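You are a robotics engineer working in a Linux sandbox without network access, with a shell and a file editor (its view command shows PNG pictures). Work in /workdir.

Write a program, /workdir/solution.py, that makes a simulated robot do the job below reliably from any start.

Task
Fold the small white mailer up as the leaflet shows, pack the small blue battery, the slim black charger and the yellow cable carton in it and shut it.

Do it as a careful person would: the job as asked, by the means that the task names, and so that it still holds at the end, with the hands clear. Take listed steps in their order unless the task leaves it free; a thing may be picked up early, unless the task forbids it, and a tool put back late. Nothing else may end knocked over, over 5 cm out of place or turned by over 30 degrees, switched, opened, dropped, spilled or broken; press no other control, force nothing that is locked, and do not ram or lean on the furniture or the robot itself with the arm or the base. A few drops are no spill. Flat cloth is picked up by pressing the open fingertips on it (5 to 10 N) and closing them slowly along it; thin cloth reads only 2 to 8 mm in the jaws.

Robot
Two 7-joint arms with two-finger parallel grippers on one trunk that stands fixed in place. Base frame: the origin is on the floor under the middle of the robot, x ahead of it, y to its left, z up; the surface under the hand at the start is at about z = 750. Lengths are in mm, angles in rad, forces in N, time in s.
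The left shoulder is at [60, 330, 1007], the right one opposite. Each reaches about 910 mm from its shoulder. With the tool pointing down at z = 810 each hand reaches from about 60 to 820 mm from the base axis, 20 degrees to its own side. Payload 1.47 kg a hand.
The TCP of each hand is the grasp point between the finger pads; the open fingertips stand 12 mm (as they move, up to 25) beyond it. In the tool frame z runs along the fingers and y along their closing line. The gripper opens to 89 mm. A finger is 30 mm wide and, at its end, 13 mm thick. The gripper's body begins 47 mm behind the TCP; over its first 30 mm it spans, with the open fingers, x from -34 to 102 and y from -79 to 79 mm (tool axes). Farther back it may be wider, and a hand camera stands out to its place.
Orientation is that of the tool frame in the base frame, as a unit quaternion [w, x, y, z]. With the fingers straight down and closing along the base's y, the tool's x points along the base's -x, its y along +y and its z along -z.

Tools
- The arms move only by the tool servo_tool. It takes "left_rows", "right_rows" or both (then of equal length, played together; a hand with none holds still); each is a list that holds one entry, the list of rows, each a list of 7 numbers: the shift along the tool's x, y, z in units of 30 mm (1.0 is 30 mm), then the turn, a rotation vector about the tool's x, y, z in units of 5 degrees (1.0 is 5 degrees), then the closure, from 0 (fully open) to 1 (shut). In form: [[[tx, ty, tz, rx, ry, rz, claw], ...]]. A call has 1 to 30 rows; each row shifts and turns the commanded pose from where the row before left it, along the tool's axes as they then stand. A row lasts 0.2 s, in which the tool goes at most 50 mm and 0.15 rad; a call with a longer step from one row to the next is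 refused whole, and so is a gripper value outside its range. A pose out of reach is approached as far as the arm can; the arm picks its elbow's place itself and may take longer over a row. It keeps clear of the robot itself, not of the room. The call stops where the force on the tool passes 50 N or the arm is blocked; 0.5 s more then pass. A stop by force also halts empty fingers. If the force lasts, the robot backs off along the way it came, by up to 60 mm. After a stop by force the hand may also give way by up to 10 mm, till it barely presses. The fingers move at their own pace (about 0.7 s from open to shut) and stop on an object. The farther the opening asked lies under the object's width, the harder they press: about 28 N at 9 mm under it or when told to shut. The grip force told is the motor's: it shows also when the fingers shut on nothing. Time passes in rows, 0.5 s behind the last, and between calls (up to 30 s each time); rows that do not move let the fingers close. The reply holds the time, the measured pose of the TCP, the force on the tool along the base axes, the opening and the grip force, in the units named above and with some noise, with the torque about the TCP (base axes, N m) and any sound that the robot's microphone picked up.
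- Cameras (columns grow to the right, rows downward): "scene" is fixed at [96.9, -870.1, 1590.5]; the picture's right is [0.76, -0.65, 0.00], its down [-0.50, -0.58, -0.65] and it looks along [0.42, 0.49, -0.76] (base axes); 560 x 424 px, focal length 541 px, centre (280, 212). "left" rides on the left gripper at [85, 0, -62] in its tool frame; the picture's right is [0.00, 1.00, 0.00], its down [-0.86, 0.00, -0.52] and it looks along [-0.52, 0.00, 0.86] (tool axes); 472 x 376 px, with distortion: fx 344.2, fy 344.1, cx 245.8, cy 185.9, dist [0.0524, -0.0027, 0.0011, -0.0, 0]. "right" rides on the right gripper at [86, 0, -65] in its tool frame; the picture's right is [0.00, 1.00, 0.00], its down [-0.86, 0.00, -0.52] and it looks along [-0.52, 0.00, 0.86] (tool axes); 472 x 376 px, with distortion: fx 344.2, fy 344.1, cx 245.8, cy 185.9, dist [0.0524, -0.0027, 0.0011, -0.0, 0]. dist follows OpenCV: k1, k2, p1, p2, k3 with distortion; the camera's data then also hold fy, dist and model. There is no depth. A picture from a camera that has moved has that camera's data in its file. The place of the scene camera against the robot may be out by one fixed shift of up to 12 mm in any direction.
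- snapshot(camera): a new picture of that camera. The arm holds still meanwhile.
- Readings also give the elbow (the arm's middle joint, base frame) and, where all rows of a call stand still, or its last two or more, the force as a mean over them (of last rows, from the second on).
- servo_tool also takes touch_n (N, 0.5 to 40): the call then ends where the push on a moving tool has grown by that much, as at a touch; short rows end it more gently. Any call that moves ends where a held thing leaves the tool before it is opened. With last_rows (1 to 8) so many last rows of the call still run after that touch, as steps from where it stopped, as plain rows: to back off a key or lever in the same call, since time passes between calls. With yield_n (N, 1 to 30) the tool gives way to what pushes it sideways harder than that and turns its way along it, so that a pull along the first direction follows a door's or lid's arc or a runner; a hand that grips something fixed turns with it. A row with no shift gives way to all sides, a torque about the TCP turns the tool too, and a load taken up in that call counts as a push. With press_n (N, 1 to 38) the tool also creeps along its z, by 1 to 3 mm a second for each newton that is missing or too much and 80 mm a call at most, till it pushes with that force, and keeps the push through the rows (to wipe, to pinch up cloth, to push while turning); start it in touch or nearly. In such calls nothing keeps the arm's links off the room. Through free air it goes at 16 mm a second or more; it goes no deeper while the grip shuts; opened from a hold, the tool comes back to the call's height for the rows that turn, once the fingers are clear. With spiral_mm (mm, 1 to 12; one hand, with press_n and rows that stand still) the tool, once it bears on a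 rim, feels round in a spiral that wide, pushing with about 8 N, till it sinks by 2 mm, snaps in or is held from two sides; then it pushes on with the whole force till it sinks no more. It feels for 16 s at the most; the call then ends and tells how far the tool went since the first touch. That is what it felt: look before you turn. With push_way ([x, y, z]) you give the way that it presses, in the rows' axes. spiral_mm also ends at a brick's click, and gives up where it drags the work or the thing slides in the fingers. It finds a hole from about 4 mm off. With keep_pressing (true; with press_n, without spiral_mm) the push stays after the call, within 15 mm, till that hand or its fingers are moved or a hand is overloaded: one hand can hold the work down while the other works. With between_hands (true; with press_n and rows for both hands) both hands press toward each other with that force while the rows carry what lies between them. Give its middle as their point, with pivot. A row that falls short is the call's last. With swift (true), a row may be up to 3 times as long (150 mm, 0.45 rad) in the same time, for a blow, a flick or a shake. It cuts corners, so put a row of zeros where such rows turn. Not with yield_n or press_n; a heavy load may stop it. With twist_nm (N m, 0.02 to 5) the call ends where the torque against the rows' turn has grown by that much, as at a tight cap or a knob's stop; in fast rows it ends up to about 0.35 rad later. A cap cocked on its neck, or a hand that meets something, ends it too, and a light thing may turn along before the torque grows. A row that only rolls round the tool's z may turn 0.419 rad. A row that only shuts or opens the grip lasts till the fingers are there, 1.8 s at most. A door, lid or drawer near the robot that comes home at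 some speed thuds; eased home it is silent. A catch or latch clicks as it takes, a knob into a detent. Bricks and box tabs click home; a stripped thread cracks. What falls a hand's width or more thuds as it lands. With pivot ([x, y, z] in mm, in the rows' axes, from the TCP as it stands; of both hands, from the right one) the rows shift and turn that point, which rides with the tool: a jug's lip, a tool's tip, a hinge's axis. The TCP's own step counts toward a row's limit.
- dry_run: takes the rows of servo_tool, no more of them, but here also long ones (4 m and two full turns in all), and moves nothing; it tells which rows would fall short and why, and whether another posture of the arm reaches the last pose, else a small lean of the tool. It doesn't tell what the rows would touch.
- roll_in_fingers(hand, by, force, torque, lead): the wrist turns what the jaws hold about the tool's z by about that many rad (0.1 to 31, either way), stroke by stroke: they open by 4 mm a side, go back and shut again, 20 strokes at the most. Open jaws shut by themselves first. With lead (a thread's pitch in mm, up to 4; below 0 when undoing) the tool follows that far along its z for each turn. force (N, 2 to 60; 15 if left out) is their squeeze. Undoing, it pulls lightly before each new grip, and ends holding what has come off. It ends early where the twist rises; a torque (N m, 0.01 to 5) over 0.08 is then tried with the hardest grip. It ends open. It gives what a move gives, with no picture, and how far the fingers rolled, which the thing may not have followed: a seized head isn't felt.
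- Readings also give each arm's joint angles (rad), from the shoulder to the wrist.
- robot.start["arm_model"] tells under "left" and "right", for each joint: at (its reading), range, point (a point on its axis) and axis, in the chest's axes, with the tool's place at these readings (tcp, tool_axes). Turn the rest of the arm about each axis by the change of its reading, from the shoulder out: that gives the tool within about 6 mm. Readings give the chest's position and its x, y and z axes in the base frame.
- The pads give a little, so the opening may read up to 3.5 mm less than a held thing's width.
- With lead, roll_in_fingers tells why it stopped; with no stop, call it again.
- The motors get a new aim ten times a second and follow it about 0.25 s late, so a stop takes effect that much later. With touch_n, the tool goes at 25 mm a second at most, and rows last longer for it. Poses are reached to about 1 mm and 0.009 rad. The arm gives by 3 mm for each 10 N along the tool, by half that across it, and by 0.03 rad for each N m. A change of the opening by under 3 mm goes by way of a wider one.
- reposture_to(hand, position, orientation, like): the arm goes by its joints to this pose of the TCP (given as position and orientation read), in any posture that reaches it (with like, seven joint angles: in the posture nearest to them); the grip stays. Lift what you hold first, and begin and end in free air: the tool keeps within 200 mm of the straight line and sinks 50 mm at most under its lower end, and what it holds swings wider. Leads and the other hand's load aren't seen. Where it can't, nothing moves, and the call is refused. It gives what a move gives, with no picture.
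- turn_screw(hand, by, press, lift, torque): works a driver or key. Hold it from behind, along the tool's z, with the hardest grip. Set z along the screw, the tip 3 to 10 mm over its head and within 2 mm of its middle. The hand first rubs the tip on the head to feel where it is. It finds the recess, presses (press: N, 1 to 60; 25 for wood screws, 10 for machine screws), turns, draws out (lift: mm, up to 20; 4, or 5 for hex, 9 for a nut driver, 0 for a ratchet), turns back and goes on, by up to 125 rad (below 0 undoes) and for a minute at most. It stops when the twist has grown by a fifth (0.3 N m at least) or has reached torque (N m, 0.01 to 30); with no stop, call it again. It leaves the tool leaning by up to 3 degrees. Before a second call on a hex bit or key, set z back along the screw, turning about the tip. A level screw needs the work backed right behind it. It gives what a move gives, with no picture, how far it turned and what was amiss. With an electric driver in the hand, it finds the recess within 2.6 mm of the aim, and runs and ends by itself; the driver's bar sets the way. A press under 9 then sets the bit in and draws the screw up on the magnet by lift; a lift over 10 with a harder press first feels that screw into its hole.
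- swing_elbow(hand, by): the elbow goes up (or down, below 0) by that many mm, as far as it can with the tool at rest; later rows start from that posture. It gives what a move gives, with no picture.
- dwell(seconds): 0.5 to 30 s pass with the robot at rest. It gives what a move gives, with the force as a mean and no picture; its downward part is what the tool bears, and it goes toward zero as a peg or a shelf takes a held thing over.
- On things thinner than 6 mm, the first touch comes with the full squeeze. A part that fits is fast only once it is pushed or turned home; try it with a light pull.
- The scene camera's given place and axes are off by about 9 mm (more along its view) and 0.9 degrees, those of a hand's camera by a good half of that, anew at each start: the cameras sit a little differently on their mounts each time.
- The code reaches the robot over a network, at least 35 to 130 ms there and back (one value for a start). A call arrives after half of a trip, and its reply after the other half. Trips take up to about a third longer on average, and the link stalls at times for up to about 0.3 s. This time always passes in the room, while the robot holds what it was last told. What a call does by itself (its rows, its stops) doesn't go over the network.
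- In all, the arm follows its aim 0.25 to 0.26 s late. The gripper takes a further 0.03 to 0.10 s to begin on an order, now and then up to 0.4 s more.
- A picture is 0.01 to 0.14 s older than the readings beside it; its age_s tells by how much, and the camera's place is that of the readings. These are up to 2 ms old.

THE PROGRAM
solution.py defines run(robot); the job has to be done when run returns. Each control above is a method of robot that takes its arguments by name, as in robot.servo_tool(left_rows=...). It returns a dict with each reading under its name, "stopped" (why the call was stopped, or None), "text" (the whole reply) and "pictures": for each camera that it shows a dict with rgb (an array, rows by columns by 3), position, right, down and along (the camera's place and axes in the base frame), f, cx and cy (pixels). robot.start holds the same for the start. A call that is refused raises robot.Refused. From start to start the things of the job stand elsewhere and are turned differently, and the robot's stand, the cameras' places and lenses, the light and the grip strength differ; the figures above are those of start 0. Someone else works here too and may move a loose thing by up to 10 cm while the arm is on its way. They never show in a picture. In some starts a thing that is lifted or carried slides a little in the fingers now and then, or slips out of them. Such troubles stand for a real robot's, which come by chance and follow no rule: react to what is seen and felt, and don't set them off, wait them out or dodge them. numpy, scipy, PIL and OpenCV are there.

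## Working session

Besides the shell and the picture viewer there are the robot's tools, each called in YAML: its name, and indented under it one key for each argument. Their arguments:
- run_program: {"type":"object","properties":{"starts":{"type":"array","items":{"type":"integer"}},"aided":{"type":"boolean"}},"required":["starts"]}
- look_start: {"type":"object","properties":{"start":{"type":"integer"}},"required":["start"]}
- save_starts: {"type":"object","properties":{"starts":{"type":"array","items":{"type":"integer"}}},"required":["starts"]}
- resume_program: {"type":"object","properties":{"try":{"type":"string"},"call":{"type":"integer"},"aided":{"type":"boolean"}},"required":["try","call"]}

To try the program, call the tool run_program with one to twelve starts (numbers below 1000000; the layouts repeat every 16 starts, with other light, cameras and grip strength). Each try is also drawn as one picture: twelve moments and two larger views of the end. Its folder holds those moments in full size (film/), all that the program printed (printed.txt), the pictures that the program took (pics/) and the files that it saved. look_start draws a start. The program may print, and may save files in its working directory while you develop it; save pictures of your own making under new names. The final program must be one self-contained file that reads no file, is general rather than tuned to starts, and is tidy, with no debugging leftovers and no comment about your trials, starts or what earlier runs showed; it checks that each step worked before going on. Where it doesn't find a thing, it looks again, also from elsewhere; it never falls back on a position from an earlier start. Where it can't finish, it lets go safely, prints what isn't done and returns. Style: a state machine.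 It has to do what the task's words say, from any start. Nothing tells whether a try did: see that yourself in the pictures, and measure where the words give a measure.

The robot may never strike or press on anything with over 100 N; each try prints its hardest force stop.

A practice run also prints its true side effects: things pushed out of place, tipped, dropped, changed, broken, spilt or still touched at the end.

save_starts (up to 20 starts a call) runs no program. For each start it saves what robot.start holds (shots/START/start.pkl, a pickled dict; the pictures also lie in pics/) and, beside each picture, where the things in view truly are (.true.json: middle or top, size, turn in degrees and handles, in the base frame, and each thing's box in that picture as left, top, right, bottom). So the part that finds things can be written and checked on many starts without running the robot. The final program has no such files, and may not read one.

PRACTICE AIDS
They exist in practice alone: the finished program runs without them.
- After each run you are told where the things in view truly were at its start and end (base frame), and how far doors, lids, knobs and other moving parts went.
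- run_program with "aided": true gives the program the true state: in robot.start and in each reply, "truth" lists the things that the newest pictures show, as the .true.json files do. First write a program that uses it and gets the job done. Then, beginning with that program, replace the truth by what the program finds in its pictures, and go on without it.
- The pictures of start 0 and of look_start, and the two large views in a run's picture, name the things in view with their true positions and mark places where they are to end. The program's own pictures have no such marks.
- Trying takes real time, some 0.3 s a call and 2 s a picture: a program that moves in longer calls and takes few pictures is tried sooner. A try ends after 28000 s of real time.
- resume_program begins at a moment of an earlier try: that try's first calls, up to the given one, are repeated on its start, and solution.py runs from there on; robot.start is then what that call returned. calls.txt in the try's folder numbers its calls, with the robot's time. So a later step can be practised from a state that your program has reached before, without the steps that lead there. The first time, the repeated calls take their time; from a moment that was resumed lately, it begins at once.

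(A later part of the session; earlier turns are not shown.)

```bash
cd /workdir; ls; ls dev; cat dev/lib1.py
```

```text
__pycache__
dev
pics
runs
shots
show_true.py
solution.py
start0
build.sh
e1.py
e10.py
e11.py
e12.py
e13.py
e2.py
e3.py
e4.py
e5.py
e6.py
e7.py
e8.py
e9.py
fitik.py
fitk.py
geo.py
last.sh
lib0.py
lib1.py
mock.py
mont.py
r1.py
s1.py
vis.py
import math, time, pickle, sys
from collections import namedtuple
import numpy as np
import cv2
from scipy.spatial.transform import Rotation

X, Y, Z = np.eye(3)
HANDS = ('left', 'right')
SIDE = {'left': -1, 'right': 1}
OTHER = {'left': 'right', 'right': 'left'}
SHOULDER = {'left': np.array([60., 330.]), 'right': np.array([60., -330.])}
_log = open('log.txt', 'w')
def log(*a): print(*a, file=_log, flush=True)
def vec(*a): return np.array(a, float)
def unit(v): return np.asarray(v, float) / np.linalg.norm(v)
def sind(a): return math.sin(math.radians(a))
def cosd(a): return math.cos(math.radians(a))
def wrap(a): return (a + 180) % 360 - 180
def heading(v): return math.degrees(math.atan2(v[1], v[0]))
def flat(azimuth): return vec(cosd(azimuth), sind(azimuth), 0)
def expm(rotvec): return cv2.Rodrigues(np.asarray(rotvec, float))[0]
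def logm(R): return Rotation.from_matrix(R).as_rotvec()
def rot(axis, deg): return expm(unit(axis) * math.radians(deg))
def tip_length(claw):
    return float(np.interp(claw, np.linspace(0, 1, 9), [12.1, 16.4, 19.6, 22.0, 23.8, 24.9, 25.4, 25.2, 24.4]))
def claw_for(width): return 1 - width / 88.9
def upright(azimuth):
    x = flat(azimuth)
    return np.column_stack([x, np.cross(-Z, x), -Z])
def grip(camera, lean_to=0., lean=0.):
    return rot(flat(lean_to + 90), lean) @ upright(camera)
def swing_twist(R):
    axis = np.cross(-Z, R[:, 2]); n = np.linalg.norm(axis)
    swing = axis / n * math.atan2(n, -R[2, 2]) if n > 1e-9 else np.zeros(3)
    return swing, heading(expm(-swing) @ R[:, 0])

Way = namedtuple('Way', 'p R claw rows')
def tip_at(point, R, claw=1., off=(0, 0, 0), rows=1):
    return Way(vec(*point) - R @ (vec(*off) + tip_length(claw) * Z), R, claw, rows)
def mirrored(w, side):
    if side > 0: return w
    M = np.diag([-1., 1, 1])
    return w._replace(p=M @ w.p, R=M @ w.R @ np.diag([1., -1, 1]))

class Arm:
    """Foresees the joint angles: the arm follows the tool with the least joint motion."""
    def __init__(s, model, chest):
        s.m = {k: np.array(v, float) for k, v in model.items()}; s.chest = vec(*chest)
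    def forward(s, q):
        R, t, axes, points = np.eye(3), s.chest, [], []
        for a, c, turn in zip(s.m['axis'], s.m['point'], q - s.m['at']):
            axes.append(R @ a); points.append(R @ c + t)
            S = expm(a * turn); t = t + R @ (c - S @ c); R = R @ S
        return R @ s.m['tcp'] + t, R @ s.m['tool_axes'].T, np.array(axes), np.array(points)
    def follow(s, q, p, R):
        for _ in range(2):
            at, S, axes, points = s.forward(q)
            J = np.r_[np.cross(axes, at - points).T / 300, axes.T]
            q = q + J.T @ np.linalg.solve(J @ J.T + 1e-4 * np.eye(6), np.r_[(p - at) / 300, logm(R @ S.T)])
        return q
    def elbow(s, q): return s.forward(q)[3][3]
    def slack(s, q):
        """How far the elbow lies under the top of its circle."""
        points = s.forward(q)[3]; axis = unit(points[5] - points[0]); d = points[3] - points[0]; d -= axis * (d @ axis)
        return np.linalg.norm(d) * math.sqrt(1 - axis[2] ** 2) - d[2]

ELBOW_OUT = {'left': 405, 'right': 470}
class Bot:
    def __init__(s, robot):
        global BOT; BOT = s
        s.r = robot; s.last = robot.start; s.card = {}; s.tag = ''; s.mock = type(robot).__name__ == 'Fake'
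        s.claw = {h: min(1., max(0., claw_for(robot.start[h+'_width']))) for h in HANDS}
        for h in HANDS:
            if robot.start[h+'_gripper_force'] > 10: s.claw[h] = 1.
        s.n = 0; s.o = vec(0, 0, 0); s.F = np.eye(3); s.truth = {}
        s.arm = {h: Arm(robot.start['arm_model'][h], robot.start['chest position']) for h in HANDS}
        s.cmd = {h: s.wpose(h) for h in HANDS}; s.note(robot.start)
    def note(s, r):
        for t in r.get('truth', []): s.truth[t['name']] = t
    def wpose(s, h):
        w, x, y, z = s.last[h+'_orientation']
        return vec(*s.last[h+'_position']), Rotation.from_quat([x, y, z, w]).as_matrix()
    def loc(s, p, R): return s.F.T @ (p - s.o), s.F.T @ R
    def pose(s, h): return s.loc(*s.wpose(h))
    def aim(s, h): return Way(*s.loc(*s.cmd[h]), s.claw[h], 1)
    def tip(s, h):
        p, R = s.pose(h); return p + R[:, 2] * tip_length(claw_for(s.last[h+'_width']))
    def force(s, h): return s.F.T @ vec(*s.last.get(h+'_mean force', s.last[h+'_ft_force']))
    def give(s, h):
        """The arm's compliance in mm/N, which depends on how far it reaches out."""
        out = s.cmd[h][0][:2] - SHOULDER[h]; k = 450 / np.linalg.norm(out); A = s.F.T @ rot(Z, heading(out))
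        K = np.array([[1.72, 0, -0.95 * k ** 0.6], [0, 1.17 * k ** 0.9, 0], [-0.95 * k ** 0.6, 0, 2.11 * k]])
        return A @ np.linalg.inv(K) @ A.T
    def joints(s, h): return vec(*s.last[h + '_joint angles'])
    def plan(s, h, ways, step, turn):
        p, R = s.cmd[h]; claw = s.claw[h]; poses = []; q = s.joints(h)
        swing, az = swing_twist(R)
        for w in ways:
            p1, R1 = s.o + s.F @ w.p, s.F @ w.R
            swing1, az1 = swing_twist(R1); near = wrap(az1 - az)
            claw = claw if w.claw is None else w.claw
            for roll in (near, near - math.copysign(360, near)):
                angle = math.hypot(np.linalg.norm(swing1 - swing), math.radians(roll))
                n = max(w.rows, math.ceil(np.linalg.norm(p1 - p) / step - 1e-6), math.ceil(angle / turn))
                part = [(p + t * (p1 - p), expm(swing + t * (swing1 - swing)) @ upright(az + t * roll), claw) for t in np.arange(1, n + 1) / n]
                q1 = q
                for pose in part: q1 = s.arm[h].follow(q1, *pose[:2])
                if abs(q1[6]) < math.pi or abs(near) < 25: break
            poses += part; p, swing, az, q = p1, swing1, az + roll, q1
        return poses
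    def tucked(s, h, poses):
        """How many of the poses the arm passes before its elbow would swing out."""
        q = s.joints(h); arm = s.arm[h]; before = -SIDE[h] * arm.elbow(q)[1]
        for i, (p, R, _) in enumerate(poses):
            q = arm.follow(q, p, R); out = -SIDE[h] * arm.elbow(q)[1]
            if out > max(ELBOW_OUT[h], before + 1) and arm.slack(q) > 2: return i
        return len(poses)
    def go(s, ways, step=40., turn=0.12, **kw):
        todo = {h: s.plan(h, w, step, turn) for h, w in ways.items() if w}
        n = max(map(len, todo.values()))
        for ps in todo.values(): ps += [ps[-1]] * (n - len(ps))
        while n:
            count = min(n, 30); i = 0
            for h, ps in todo.items():
                if s.tucked(h, ps[:count]) < count and s.arm[h].slack(s.joints(h)) > 1:
                    s.last = s.r.swing_elbow(hand=h, by=200); s.n += 1; log('   swing', h, np.round(s.last[h + '_elbow']))
                count = min(count, max(2, s.tucked(h, ps[:count])))
            plan = {h: ps[:count] for h, ps in todo.items()}; todo = {h: ps[count:] for h, ps in todo.items()}; n -= count
            rows = {}; dist = {}
            for h, ps in plan.items():
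                p, R = s.cmd[h]; out = []; dist[h] = 0
                for p1, R1, claw in ps[i:i+30]:
                    out.append([round(float(x), 5) for x in (*(R.T @ (p1 - p) / 30), *(np.degrees(logm(R.T @ R1)) / 5), claw)])
                    dist[h] += np.linalg.norm(p1 - p); p, R = p1, R1
                rows[h + '_rows'] = [out]; s.claw[h] = claw; s.cmd[h] = (p, R)
            s.last = s.r.servo_tool(**rows, **kw); s.n += 1; s.note(s.last)
            odd = [l for l in s.last['text'].split('\n') if l.split(':')[0].replace('left_','').replace('right_','') not in ('clock','position','orientation','ft_force','torque','width','gripper_force','joint angles','elbow','chest position','chest axes','mean force','still pressing with') and 'stops so far' not in l and 'allow a turn' not in l and 'as much as was asked' not in l]
            if odd: log('   ODD', s.n, [o.replace('approached as far as the arm can', '')[:170] for o in odd], [np.round(s.last[h+'_joint angles'], 1).tolist() for h in HANDS] if 'reach' in str(odd) else '')
            if s.last['left_elbow'][1] > 415: log('   ELBOW', s.last['left_elbow'])
            if getattr(s, 'verbose', 0): s.say('.', list(plan))
            bad = s.last['stopped'] or any('out of reach' in l for l in odd)
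            for h in HANDS if bad else plan:
                p, R = s.wpose(h); q, S = s.cmd[h]
                if bad or 'press_n' in kw or 'yield_n' in kw: s.cmd[h] = (p, R)
                elif np.linalg.norm(s.last[h+'_ft_force']) < 2.5:
                    g = min(0.7, 0.1 + dist[h] / 150)
                    s.cmd[h] = (q + g * (p - q), expm(0.5 * logm(R @ S.T)) @ S)
            if bad and 'touch_n' not in kw: raise RuntimeError('stopped')
            if bad: return False
        return True
    def fast(s, ways): return s.go(ways, step=80., turn=0.33, swift=True)
    def shifted(s, h, d=(0, 0, 0), claw=None, rows=1):
        w = s.aim(h); return Way(w.p + vec(*d), w.R, claw, rows)
    def by(s, h, d=(0, 0, 0), claw=None, rows=1, **kw): return s.go({h: [s.shifted(h, d, claw, rows)]}, **kw)
    def way(s, h, d): return [float(x) for x in s.aim(h).R.T @ unit(d)]
    def press(s, h, n, d=-Z, rows=3, keep=True):
        return s.by(h, rows=rows, press_n=n, keep_pressing=keep, push_way=s.way(h, d))
    def snap(s, cam):
        r = s.r.snapshot(camera=cam); s.n += 1; s.note(r); s.shot = r
        return r
    def say(s, tag, hs=HANDS):
        if s.mock: s.r.rec[-1]['tag'] = tag
        L = s.last; f = lambda a: '(' + ' '.join('%.1f' % x for x in a) + ')'
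        log(f'[{s.n}] {tag} t={L["clock"]}', *[f'{h[0]}: {f(s.tip(h))} F{f(s.force(h))} w{L[h+"_width"]}' for h in hs], s.angles(L))
    def angles(s, r):
        o = ' '.join(f"{''.join(w[0] for w in t['name'][19:].split())}={t['now']:.0f}" for t in r.get('truth', []) if 'now' in t and 'mailer' in t['name'] and abs(t['now']) > 0.6)
        for t in r.get('truth', []):
            if t['name'] == 'small white mailer': o += f" M={np.round(s.F.T @ (vec(*t['centre']) - s.o))} y{t['yaw']:.0f} t{t['tilt']}"
        return o
    def frame(s, x, y, yaw=-90): s.o = vec(x, y, 750.); s.F = rot(Z, yaw)
    def true_frame(s):
        t = s.truth['small white mailer']; s.o = vec(*t['centre'][:2], 750.); s.F = rot(Z, t['yaw'])
    def dry(s, ways, step=40., turn=0.12):
        plan = {h: s.plan(h, w, step, turn) for h, w in ways.items() if w}
        n = max(map(len, plan.values())); rows = {}
        for h, ps in plan.items():
            ps += [ps[-1]] * (n - len(ps)); p, R = s.cmd[h]; out = []
            for p1, R1, claw in ps:
                out.append([round(float(x), 5) for x in (*(R.T @ (p1 - p) / 30), *(np.degrees(logm(R.T @ R1)) / 5), claw)]); p, R = p1, R1
            rows[h + '_rows'] = [out]
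        return s.r.dry_run(**rows), plan
```

```bash
cd /workdir; cat dev/s1.py; cat dev/r1.py; cat dev/build.sh dev/last.sh
```

```text
CARD = 2.8
CREASE = 51.6        # front and back creases, from the middle of the floor
WALL = 62.7
TIP = (15., 8.3)     # half sizes of the shut fingertips

def corner(point, R, towards, rows=1):
    """Shut fingers with the edge of their tip that lies `towards` a direction at `point`."""
    return tip_at(point, R, off=(math.copysign(TIP[0], R[:, 0] @ towards), 0, 0), rows=rows)

class Job:
    def __init__(s, robot):
        s.b = Bot(robot); s.b.true_frame(); s.b.floor = 0
    def own(s, h, w): return mirrored(w, SIDE[h])
    def bear(s, h, F):
        d = 0.9 * s.b.give(h) @ (s.b.force(h) - F)
        return s.b.shifted(h, d, rows=max(2, math.ceil(np.linalg.norm(d) / 3.5)))
    def settle(s, h, F, n=2):
        for i in range(n): s.b.go({h: [s.bear(h, F * (0.75 if i == 0 and n > 1 else 1))]})
    def press(s, h, point, R, force, first=False):
        b = s.b; at = lambda z: corner(vec(*point, z), R, -Z)
        b.go({h: [at(14 if first else 6)]})
        if b.by(h, (0, 0, -24 if first else -9), step=2, touch_n=2.5) and not b.mock: raise RuntimeError('no touch')
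        b.say('touch', [h])
        s.settle(h, vec(0, 0, force))
    def lever(s, h, holder, edge, inward, radius, push, end, hold_force=0):
        """Pushes on a flat panel's edge and lifts it by friction about its crease."""
        b = s.b; R = b.aim(h).R
        b.go({h: [corner(edge - 4 * inward + 5 * Z, R, inward), corner(edge - 4 * inward - 0.6 * Z, R, inward, 2)]})
        for i in range(7):
            ways = {h: [b.shifted(h, inward * (3.5 if push > 10 else 2.5) + Z * (0.7 if b.force(h)[2] > 2.5 else 0.3 - b.tip(h)[2] if b.tip(h)[2] > 0.5 else 0), rows=2)]}
            if hold_force: ways[holder] = [s.bear(holder, hold_force * Z + inward * (3 - 0.4 * b.force(h) @ inward))]
            b.go(ways); b.say('push')
            if -b.force(h) @ inward > 0.7 * push or (b.mock and i == 0): break
        else: return 0.
        start = b.tip(h); angle = 0.; reach = radius - push / 1.6
        arc = lambda a: reach * (sind(a) * Z - cosd(a) * inward)
        for i in range(14):
            out = sind(angle) * Z - cosd(angle) * inward
            step = min(4 + 3.5 * i, 12, end + 2 - angle)
            b.go({h: [b.shifted(h, arc(angle + step) - arc(angle) - out * np.clip((push - b.force(h) @ out) / 2, -3, 4) * (not b.mock), rows=3)]})
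            d = b.tip(h) - start; now = heading((radius - d @ inward, d[2])); b.say(f'up {now:.0f}')
            if b.force(h) @ out < 0.25 * push and not b.mock: return angle
            angle = now
            if angle > end - 2: break
        return angle
    def front_wall(s, worker, lean_to):
        b = s.b; holder = OTHER[worker]; side = SIDE[worker]; m = lambda w: s.own(worker, w)
        RH = grip(lean_to, lean_to, 25); P = grip(90)
        b.fast({holder: [corner(vec(-8 * side, 24, 150) + 90 * flat(lean_to), RH, -Z), corner((-8 * side, 24, 25), RH, -Z)],
                worker: [m(corner((60, -150, 150), P, Y))]})
        b.go({worker: [m(corner((22, -120, 25), P, Y))]})
        s.press(holder, (-8 * side, 24), RH, 32, True); b.say('held')
        got = s.lever(worker, holder, vec(22 * side, -CREASE - WALL, 0), Y, WALL, 14, 50, 32)
        b.card['fw'] = 21
        P = grip(90, 270, 18)
        def at(a, r):
            wall = lambda a, r: vec(50, -CREASE - r * cosd(a) - 1.4 * sind(a), 1.4 + r * sind(a) - 1.4 * cosd(a))
            point = wall(a, r) if a > 72 else wall(a, WALL) + P[:, 2] * min(WALL - r, wall(a, WALL)[2] - 12)
            return m(corner(point, P, Y))
        first = at(21, 48)
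        b.go({worker: [b.shifted(worker, (0, -25, 12), rows=2), first._replace(p=first.p + vec(0, -16, 25)), first._replace(p=first.p + vec(0, -16, 0))]}); b.say('behind')
        path = [at(a, np.interp(a, (72, 130), (46, 55))) for a in np.linspace(21, 130, 14)]
        b.go({worker: path}); b.card['fw'] = 130; b.say('130')
        for dz in (-12, -6, -5, -5):
            b.by(worker, (0, 1, dz), rows=3); b.card['fw'] = 146; b.say('down')
            if b.force(worker)[2] > 19: break
        b.go({worker: [path[-1]._replace(rows=2), path[-4], path[-7], path[-9], path[-9]._replace(p=path[-9].p + vec(0, -10, 50))]}); b.card['fw'] = 78; b.say('rest')
        b.fast({holder: [b.shifted(holder, (0, 0, 30), rows=2), corner((-45 * side, 84, 25), RH, -Z)], worker: [b.shifted(worker, (0, 0, 20), rows=3), s.jaws(worker, 42, 95, -8)]})
        s.clamp(worker, 0)
        s.press(holder, (-45 * side, 84), RH, 25); b.say('back held')
        w = b.aim(worker); arc = lambda a: w._replace(p=w.p + 2 * CREASE * vec(0, 1 - cosd(a), sind(a)))
        b.go({worker: [arc(a) for a in np.linspace(5, 54, 9)] + [arc(54)]}); b.say('reverse')
        b.go({worker: [arc(a) for a in (45, 36, 28, 20)]}); b.say('eased')
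        b.go({holder: [b.shifted(holder, (0, 0, 20), rows=3), b.shifted(holder, vec(0, 0, 90) + 20 * flat(lean_to))], worker: [arc(20)._replace(rows=3), arc(0)._replace(rows=2)]}); b.card['bw'] = 22; b.say('let go')
    def jaws(s, h, width, z, v=0., lean=0., u=50):
        return s.own(h, tip_at((u, -CREASE + v, z), grip(0, 0, lean), claw_for(width)))
    def clamp(s, h, force=15, lean=0.):
        b = s.b; z = 6.5 + TIP[0] * sind(lean)
        b.go({h: [s.jaws(h, 42, 80, -8, lean), s.jaws(h, 42, z, -8, lean)] + [s.jaws(h, w, z, v, lean) for w, v in ((30, -7), (20, -6), (12, -4), (6, -1.5), (0, 0), (0, 0), (0, 0))]})
        b.card['fw'] = 90; b.say('pinched')
        if force:
            b.by(h, -force * b.give(h) @ Z, rows=4); b.say('clamped')
    def unclamp(s, h, lean=0.):
        b = s.b; z = 6.5 + TIP[0] * sind(lean)
        b.go({h: [s.jaws(h, 0, z, 0, lean)._replace(rows=2)] + [s.jaws(h, w, z, v, lean) for w, v in ((8, -2), (16, -5), (28, -7), (42, -8), (42, -8))] + [s.jaws(h, 42, 90, -8, lean)]})
        b.card['fw'] = 78; b.say('released')
    def park(s, h, claw=1.): return s.own(h, tip_at((230, -20, 170), grip(20), claw))
    def carry(s, worker, place):
        b = s.b; holder = OTHER[worker]; w = b.aim(worker); F0 = b.F
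        b.o, b.F = vec(*place, b.o[2]), rot(Z, -90); turn = b.F.T @ F0; up = 75 * Z
        b.fast({holder: [b.shifted(holder, (0, 0, 60)), s.park(holder)]})
        b.go({worker: [b.shifted(worker, up, rows=4)]}); b.say('lifted')
        b.go({worker: [w._replace(p=turn @ w.p + up, R=turn @ w.R), w._replace(p=w.p + up, rows=2)]}, step=30)
        b.go({worker: [w._replace(rows=5)]}); b.say('carried')
    def back_wall(s, worker):
        b = s.b; holder = OTHER[worker]; m = lambda w: s.own(worker, w)
        RH = s.own(holder, Way(Z, grip(0, 0, 25), 1, 1)).R; spot = (170 * SIDE[holder], 0)
        b.fast({holder: [corner((*spot, 25), RH, -Z)]})
        s.press(holder, spot, RH, 28)
        s.unclamp(worker)
        P = grip(90, 0, 15)
        def at(a, r, back=0.):
            wall = lambda r: vec(-10, CREASE + r * cosd(a) + 1.4 * sind(a) + back, 1.4 + r * sind(a) - 1.4 * cosd(a))
            return m(corner(wall(r) if a > 90 else wall(217) - (217 - r) * Z, P, -Y))
        first = at(22, 190, 22)
        b.fast({worker: [first._replace(p=vec(90 * SIDE[worker], 0, 170)), first._replace(p=first.p + 90 * Z)]})
        b.go({worker: [first]}); b.say('behind')
        up = [at(a, 190) for a in np.linspace(22, 118, 17)]
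        down = [at(a, r) for a, r in ((124, 175), (128, 150), (131, 125), (132, 100), (132, 78), (132, 55))]
        b.go({worker: up}); b.card['bw'] = 118; b.say('118')
        b.go({worker: down}); b.card['bw'] = 132; b.say('132')
        for dz in (-12, -6, -5, -5):
            b.by(worker, (0, -1, dz), rows=3); b.card['bw'] = 146; b.say('down')
            if b.force(worker)[2] > 19: break
        b.go({worker: [down[-1]._replace(rows=2)] + down[-2::-1] + [up[-1]]}); b.card['bw'] = 118
        b.go({worker: [at(a, 190) for a in (108, 98, 88, 78, 70)] + [at(70, 240)]}); b.card['bw'] = 77; b.say('rest')
        b.fast({worker: [m(tip_at((90, 20, 260), grip(45), 1.)), s.jaws(worker, 42, 130, -8, 7)]})
        s.clamp(worker, 15, 7)
        b.fast({holder: [b.shifted(holder, (0, 0, 25), rows=2), b.shifted(holder, (15 * SIDE[holder], 0, 60))]})
    def ears(s, h):
        b = s.b; m = lambda w: s.own(h, w); n = 'lr'[h == 'right']
        for back, z, az, roll in ((-1, 26, -6, -14), (1, 20, 0, 0)):
            R = grip(180 + az + roll, az, 65)
            def at(a, r=34., out=0., clear=0.):
                along = flat(-back * a); normal = flat(back * (90 - a))
                half = TIP[0] * abs(R[:, 0] @ normal) + TIP[1] * abs(R[:, 1] @ normal)
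                return m(tip_at(vec(84.7 + out, back * CREASE, z) + r * along + (1.4 + half + clear) * normal, R))
            b.fast({h: [m(tip_at((160, -70, 120), R))] * (back < 0) + [at(0, 34, 28, 24)]})
            b.go({h: [at(0, 34, 0, 20)]}); b.say('behind')
            name = n + 'fb'[back > 0] + 'e'
            for a0, a1 in ((0, 48), (60, 96), (108, 152)):
                b.go({h: [at(a) for a in np.linspace(a0, a1, 5)]}); b.card[name] = a1; b.say(f'ear {a1}')
            b.go({h: [at(a) for a in (135, 115, 95, 78)] + [at(78, 34, 45)]}); b.card[name] = 80; b.say('rest')
        b.fast({h: [b.shifted(h, (20 * SIDE[h], -30, 80))]})
    def curl(s, h):
        b = s.b; side = SIDE[h]; m = lambda w: s.own(h, w); n = 'lr'[h == 'right']
        P = grip(180)
        b.fast({h: [m(corner((235, -22, 110), P, -X)), m(corner((222, -22, 25), P, -X))]})
        s.settle(OTHER[h], 20 * Z, 1)
        got = s.lever(h, OTHER[h], vec(217.7 * side, -22, 0), -side * X, 63, 9.5, 66, 20)
        b.card[n + 'iw'] = 25
        b.go({h: [b.shifted(h, (35 * side, 0, 5), rows=2)]}); b.say('off')
    def side_wall(s, h):
        b = s.b; side = SIDE[h]; m = lambda w: s.own(h, w); n = 'lr'[h == 'right']
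        def at(u, z, az=270, lean=0., width=0., rows=1):
            return m(tip_at((u, -10, z), grip(az, 0, lean), claw_for(width), rows=rows))
        def on(outer, top, rho=34., back=0.):
            a = outer + top; c = vec(88.2, 1.4, 0) + 63.1 * flat(outer) + 6.8 * flat(outer + top / 3) + rho * flat(a) + 1.4 * flat(a - 90)
            az = np.interp(a, (70, 140), (215, 270)); lean = np.interp(a, (60, 130, 180), (40, 12, 5))
            half = TIP[0] * abs(cosd(az)) + TIP[1] * abs(sind(az))
            return at(c[0] + half * cosd(lean) + back, max(c[1], 24) - half * sind(lean), az, lean)
        first = on(0, 28, 45, 22)
        b.fast({h: [first._replace(p=first.p + vec(10 * side, 0, 40))]}); b.go({h: [first]})
        for part in ([(0, 28, 45, 10), (0, 28, 45), (4, 33, 36), (10, 38, 32)], [(o, 40, 32) for o in (17, 24, 31, 38, 45)], [(o, 42) for o in (53, 61, 69, 77, 85, 92)], [(92, t) for t in (52, 63, 74, 85)]):
            b.go({h: [on(*a) for a in part]}); o, t = part[-1][:2]; b.card.update({n + 'ow': o, n + 'wt': t / 3, n + 'iw': t * 2 / 3}); b.say(f'roll {o} {t}')
        inner = 57
        b.go({h: [at(inner + w / 2, 76, 270, 5 - w / 10, w) for w in (10, 20, 30, 40, 48, 48)]}); b.say('opened')
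        for zs in ((66, 58, 50), (42, 33, 24)):
            b.go({h: [at(inner + 24, z, 270, 0, 48) for z in zs]}); b.card.update({n + 'wt': 75, n + 'iw': 75}); b.say('down')
        for ws in ((40, 32, 24, 24), (17, 12, 12), (6, 0, 0, 0)):
            b.go({h: [at(np.interp(w, (7, 48), (84.8, inner + 24)), 24, 270, 0, w) for w in ws]}); b.card[n + 'iw'] = 90; b.card[n + 'wt'] = 90; b.say('squeezed')
        b.go({h: [at(84.8, 24, 270, 0, w) for w in (14, 22, 30, 36, 36)]}); b.say('opened')
        b.go({h: [at(84.8, 110, 270, 0, 36)]}); b.say('clear')
        b.snap(h)
def run(robot):
    j = Job(robot); b = j.b; W, A = 'right', 'left'
    try:
        b.frame(395, 20); b.card.update(fw=90, bw=72, lfe=80, lbe=80, liw=28)
        if b.mock: b.fast({W: [j.jaws(W, 0, 6, 0, 7)], A: [tip_at((-228, -21, 58), grip(0))]})
        j.side_wall(A)
    except RuntimeError as e: log('ABORT', e)
#!/bin/bash
cd /workdir/dev; cat "$@" > /workdir/solution.py; python3 -m py_compile /workdir/solution.py
#!/bin/bash
cd /workdir; date +%T; for d in $(ls -d runs/* | tail -${1:-1}); do echo $d; cut -c1-${2:-230} $d/log.txt; done
```

```bash
cd /workdir; cat dev/mock.py
```

```text
"""kinematic replay of solution.py: clearances per call. usage: mock.py [start] [first call shown]"""
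import sys,os,pickle,importlib.util; sys.path.insert(0,'/workdir/dev')
import numpy as np, geo
from geo import *
os.makedirs('/tmp/mock',exist_ok=True); os.chdir('/tmp/mock')
sp=importlib.util.spec_from_file_location('sol','/workdir/solution.py'); sol=importlib.util.module_from_spec(sp); sp.loader.exec_module(sol)
HS=('left','right')
class Fake:
    mock=True
    class Refused(Exception): pass
    def __init__(s,n):
        s.start=pickle.load(open(f'/workdir/shots/{n}/start.pkl','rb')); s.rec=[]; s.t=0
        s.start['truth']=[dict(name='small white mailer',centre=[484,35,751],yaw=-90,tilt=0)]
        s.P={h:(V(*s.start[h+'_position']),Rot.from_quat(np.roll(s.start[h+'_orientation'],-1)).as_matrix(),0.) for h in HS}
        s.q={h:np.array(s.start[h+'_joint angles']) for h in HS}; s.arm={h:sol.Arm(s.start['arm_model'][h],s.start['chest position']) for h in HS}
    def reply(s):
        r=dict(text='',stopped=None,clock=round(s.t,1),pictures={})
        for h in HS:
            p,R,c=s.P[h]; r.update({h+'_position':p,h+'_orientation':np.roll(Rot.from_matrix(R).as_quat(),1),h+'_width':88.9*(1-c),h+'_ft_force':[0,0,0],h+'_torque':[0,0,0],h+'_gripper_force':0,h+'_joint angles':s.q[h],h+'_elbow':s.arm[h].elbow(s.q[h])})
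        return r
    def snapshot(s,camera): return s.reply()
    def swing_elbow(s,hand,by):
        a=s.arm[hand]; q=s.q[hand]; s.t+=1.3
        for i in range(200):
            at,S,ax,pt=a.forward(q); J=np.r_[np.cross(ax,at-pt).T/300,ax.T]; nl=np.linalg.svd(J)[2][-1]*.02
            q1=max((q+nl,q-nl),key=lambda x:a.elbow(x)[2]); q1=a.follow(q1,*s.P[hand][:2])
            if a.elbow(q1)[2]<=a.elbow(q)[2]: break
            q=q1
        s.q[hand]=q; return s.reply()
    def dwell(s,seconds): return s.reply()
    def servo_tool(s,left_rows=None,right_rows=None,**kw):
        b=sol.BOT; rows=dict(left=left_rows,right=right_rows); n=len((left_rows or right_rows)[0]); seq=[]
        for i in range(n):
            info={}; hit=False
            for h in HS:
                if not rows[h]: continue
                w=rows[h][0][i]; p,R,c=s.P[h]
                lim=3 if kw.get('swift') else 1
                assert 30*np.linalg.norm(w[:3])<=50*lim and np.radians(5*np.linalg.norm(w[3:6]))<=.15*lim,('row too long',w)
                s.P[h]=(p+R@V(*w[:3])*30,R@Rot.from_rotvec(np.radians(V(*w[3:6])*5)).as_matrix(),w[6])
                q=s.arm[h].follow(s.q[h],*s.P[h][:2]); e=np.linalg.norm(s.arm[h].forward(q)[0]-s.P[h][0]); s.q[h]=q; info[h]=(q.copy(),e)
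                if 'touch_n' in kw: hit|=bool(near(b.loc(*s.P[h][:2])+(w[6],),b.card,0))
            seq.append((dict(s.P),info))
            if hit: break
        s.t+=.2*len(seq)+.6
        s.rec.append(dict(seq=seq,o=b.o.copy(),F=b.F.copy(),card=dict(b.card),tag=b.tag,t=s.t)); return s.reply()
def report(f,first=0,lim=5):
    for k,c in enumerate(f.rec):
        if k+1<first: continue
        nx=f.rec[min(k+1,len(f.rec)-1)]; hh=999; worst={}; j7={}; err=0; n=len(c['seq']); j4=9; lim_=set(); ey=0
        for i,(P,info) in enumerate(c['seq']):
            t=(i+1)/n; ang={a:c['card'].get(a,0)*(1-t)+nx['card'].get(a,0)*t for a in {*c['card'],*nx['card']}}
            L={h:(c['F'].T@(P[h][0]-c['o']),c['F'].T@P[h][1],P[h][2]) for h in HS}
            if np.linalg.norm(L['left'][0]-L['right'][0])<330: hh=min(hh,handhand(L['left'],L['right']))
            for h in HS:
                if h not in info and ang==c['card']: continue
                for d,a,g in near(L[h],ang,lim):
                    key=h[0]+':'+a+'/'+g.rstrip('0123456789+-'); worst[key]=min(worst.get(key,99),d)
            for h,(q,e) in info.items():
                j7[h[0]]=max(j7.get(h[0],0),round(np.degrees(q[6])),key=abs); err=max(err,e); j4=min(j4,q[3]); rg=f.arm[h].m['range']; lim_.update({h[0]+str(i+1) for i in range(6) if not rg[i,0]+.1<q[i]<rg[i,1]-.1}); ey=max(ey,f.arm[h].elbow(q)[1])
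        print(k+1,c['tag'],'t%.0f'%c['t'],'hh%.0f'%hh if hh<60 else '',*['%sj7=%d'%x for x in j7.items() if abs(x[1])>140],'REACH%.0f'%err if err>2 else '','LIM%s'%lim_ if lim_ else '','EY%.0f'%ey if ey>410 else '','j4=%.1f'%j4 if j4<.7 else '',*['%s%.0f'%x for x in sorted(worst.items(),key=lambda x:x[1])[:6]])
def pics(f,calls,az=-60,el=25):
    ims=[]
    for k in calls:
        c=f.rec[k-1]; P=c['seq'][-1][0]; nx=f.rec[min(k,len(f.rec)-1)]
        ims.append(draw(nx['card'],[(c['F'].T@(P[h][0]-c['o']),c['F'].T@P[h][1],P[h][2]) for h in HS],az,el)); cv2.putText(ims[-1],str(k),(5,20),0,.7,(255,255,0),2)
    save('a',ims,min(4,len(ims)))
if __name__=='__main__':
    f=Fake(8); sol.run(f); report(f,int(sys.argv[1]) if len(sys.argv)>1 else 0)
    if len(sys.argv)>2: pics(f,eval(sys.argv[2]),*map(float,sys.argv[3:]))
```

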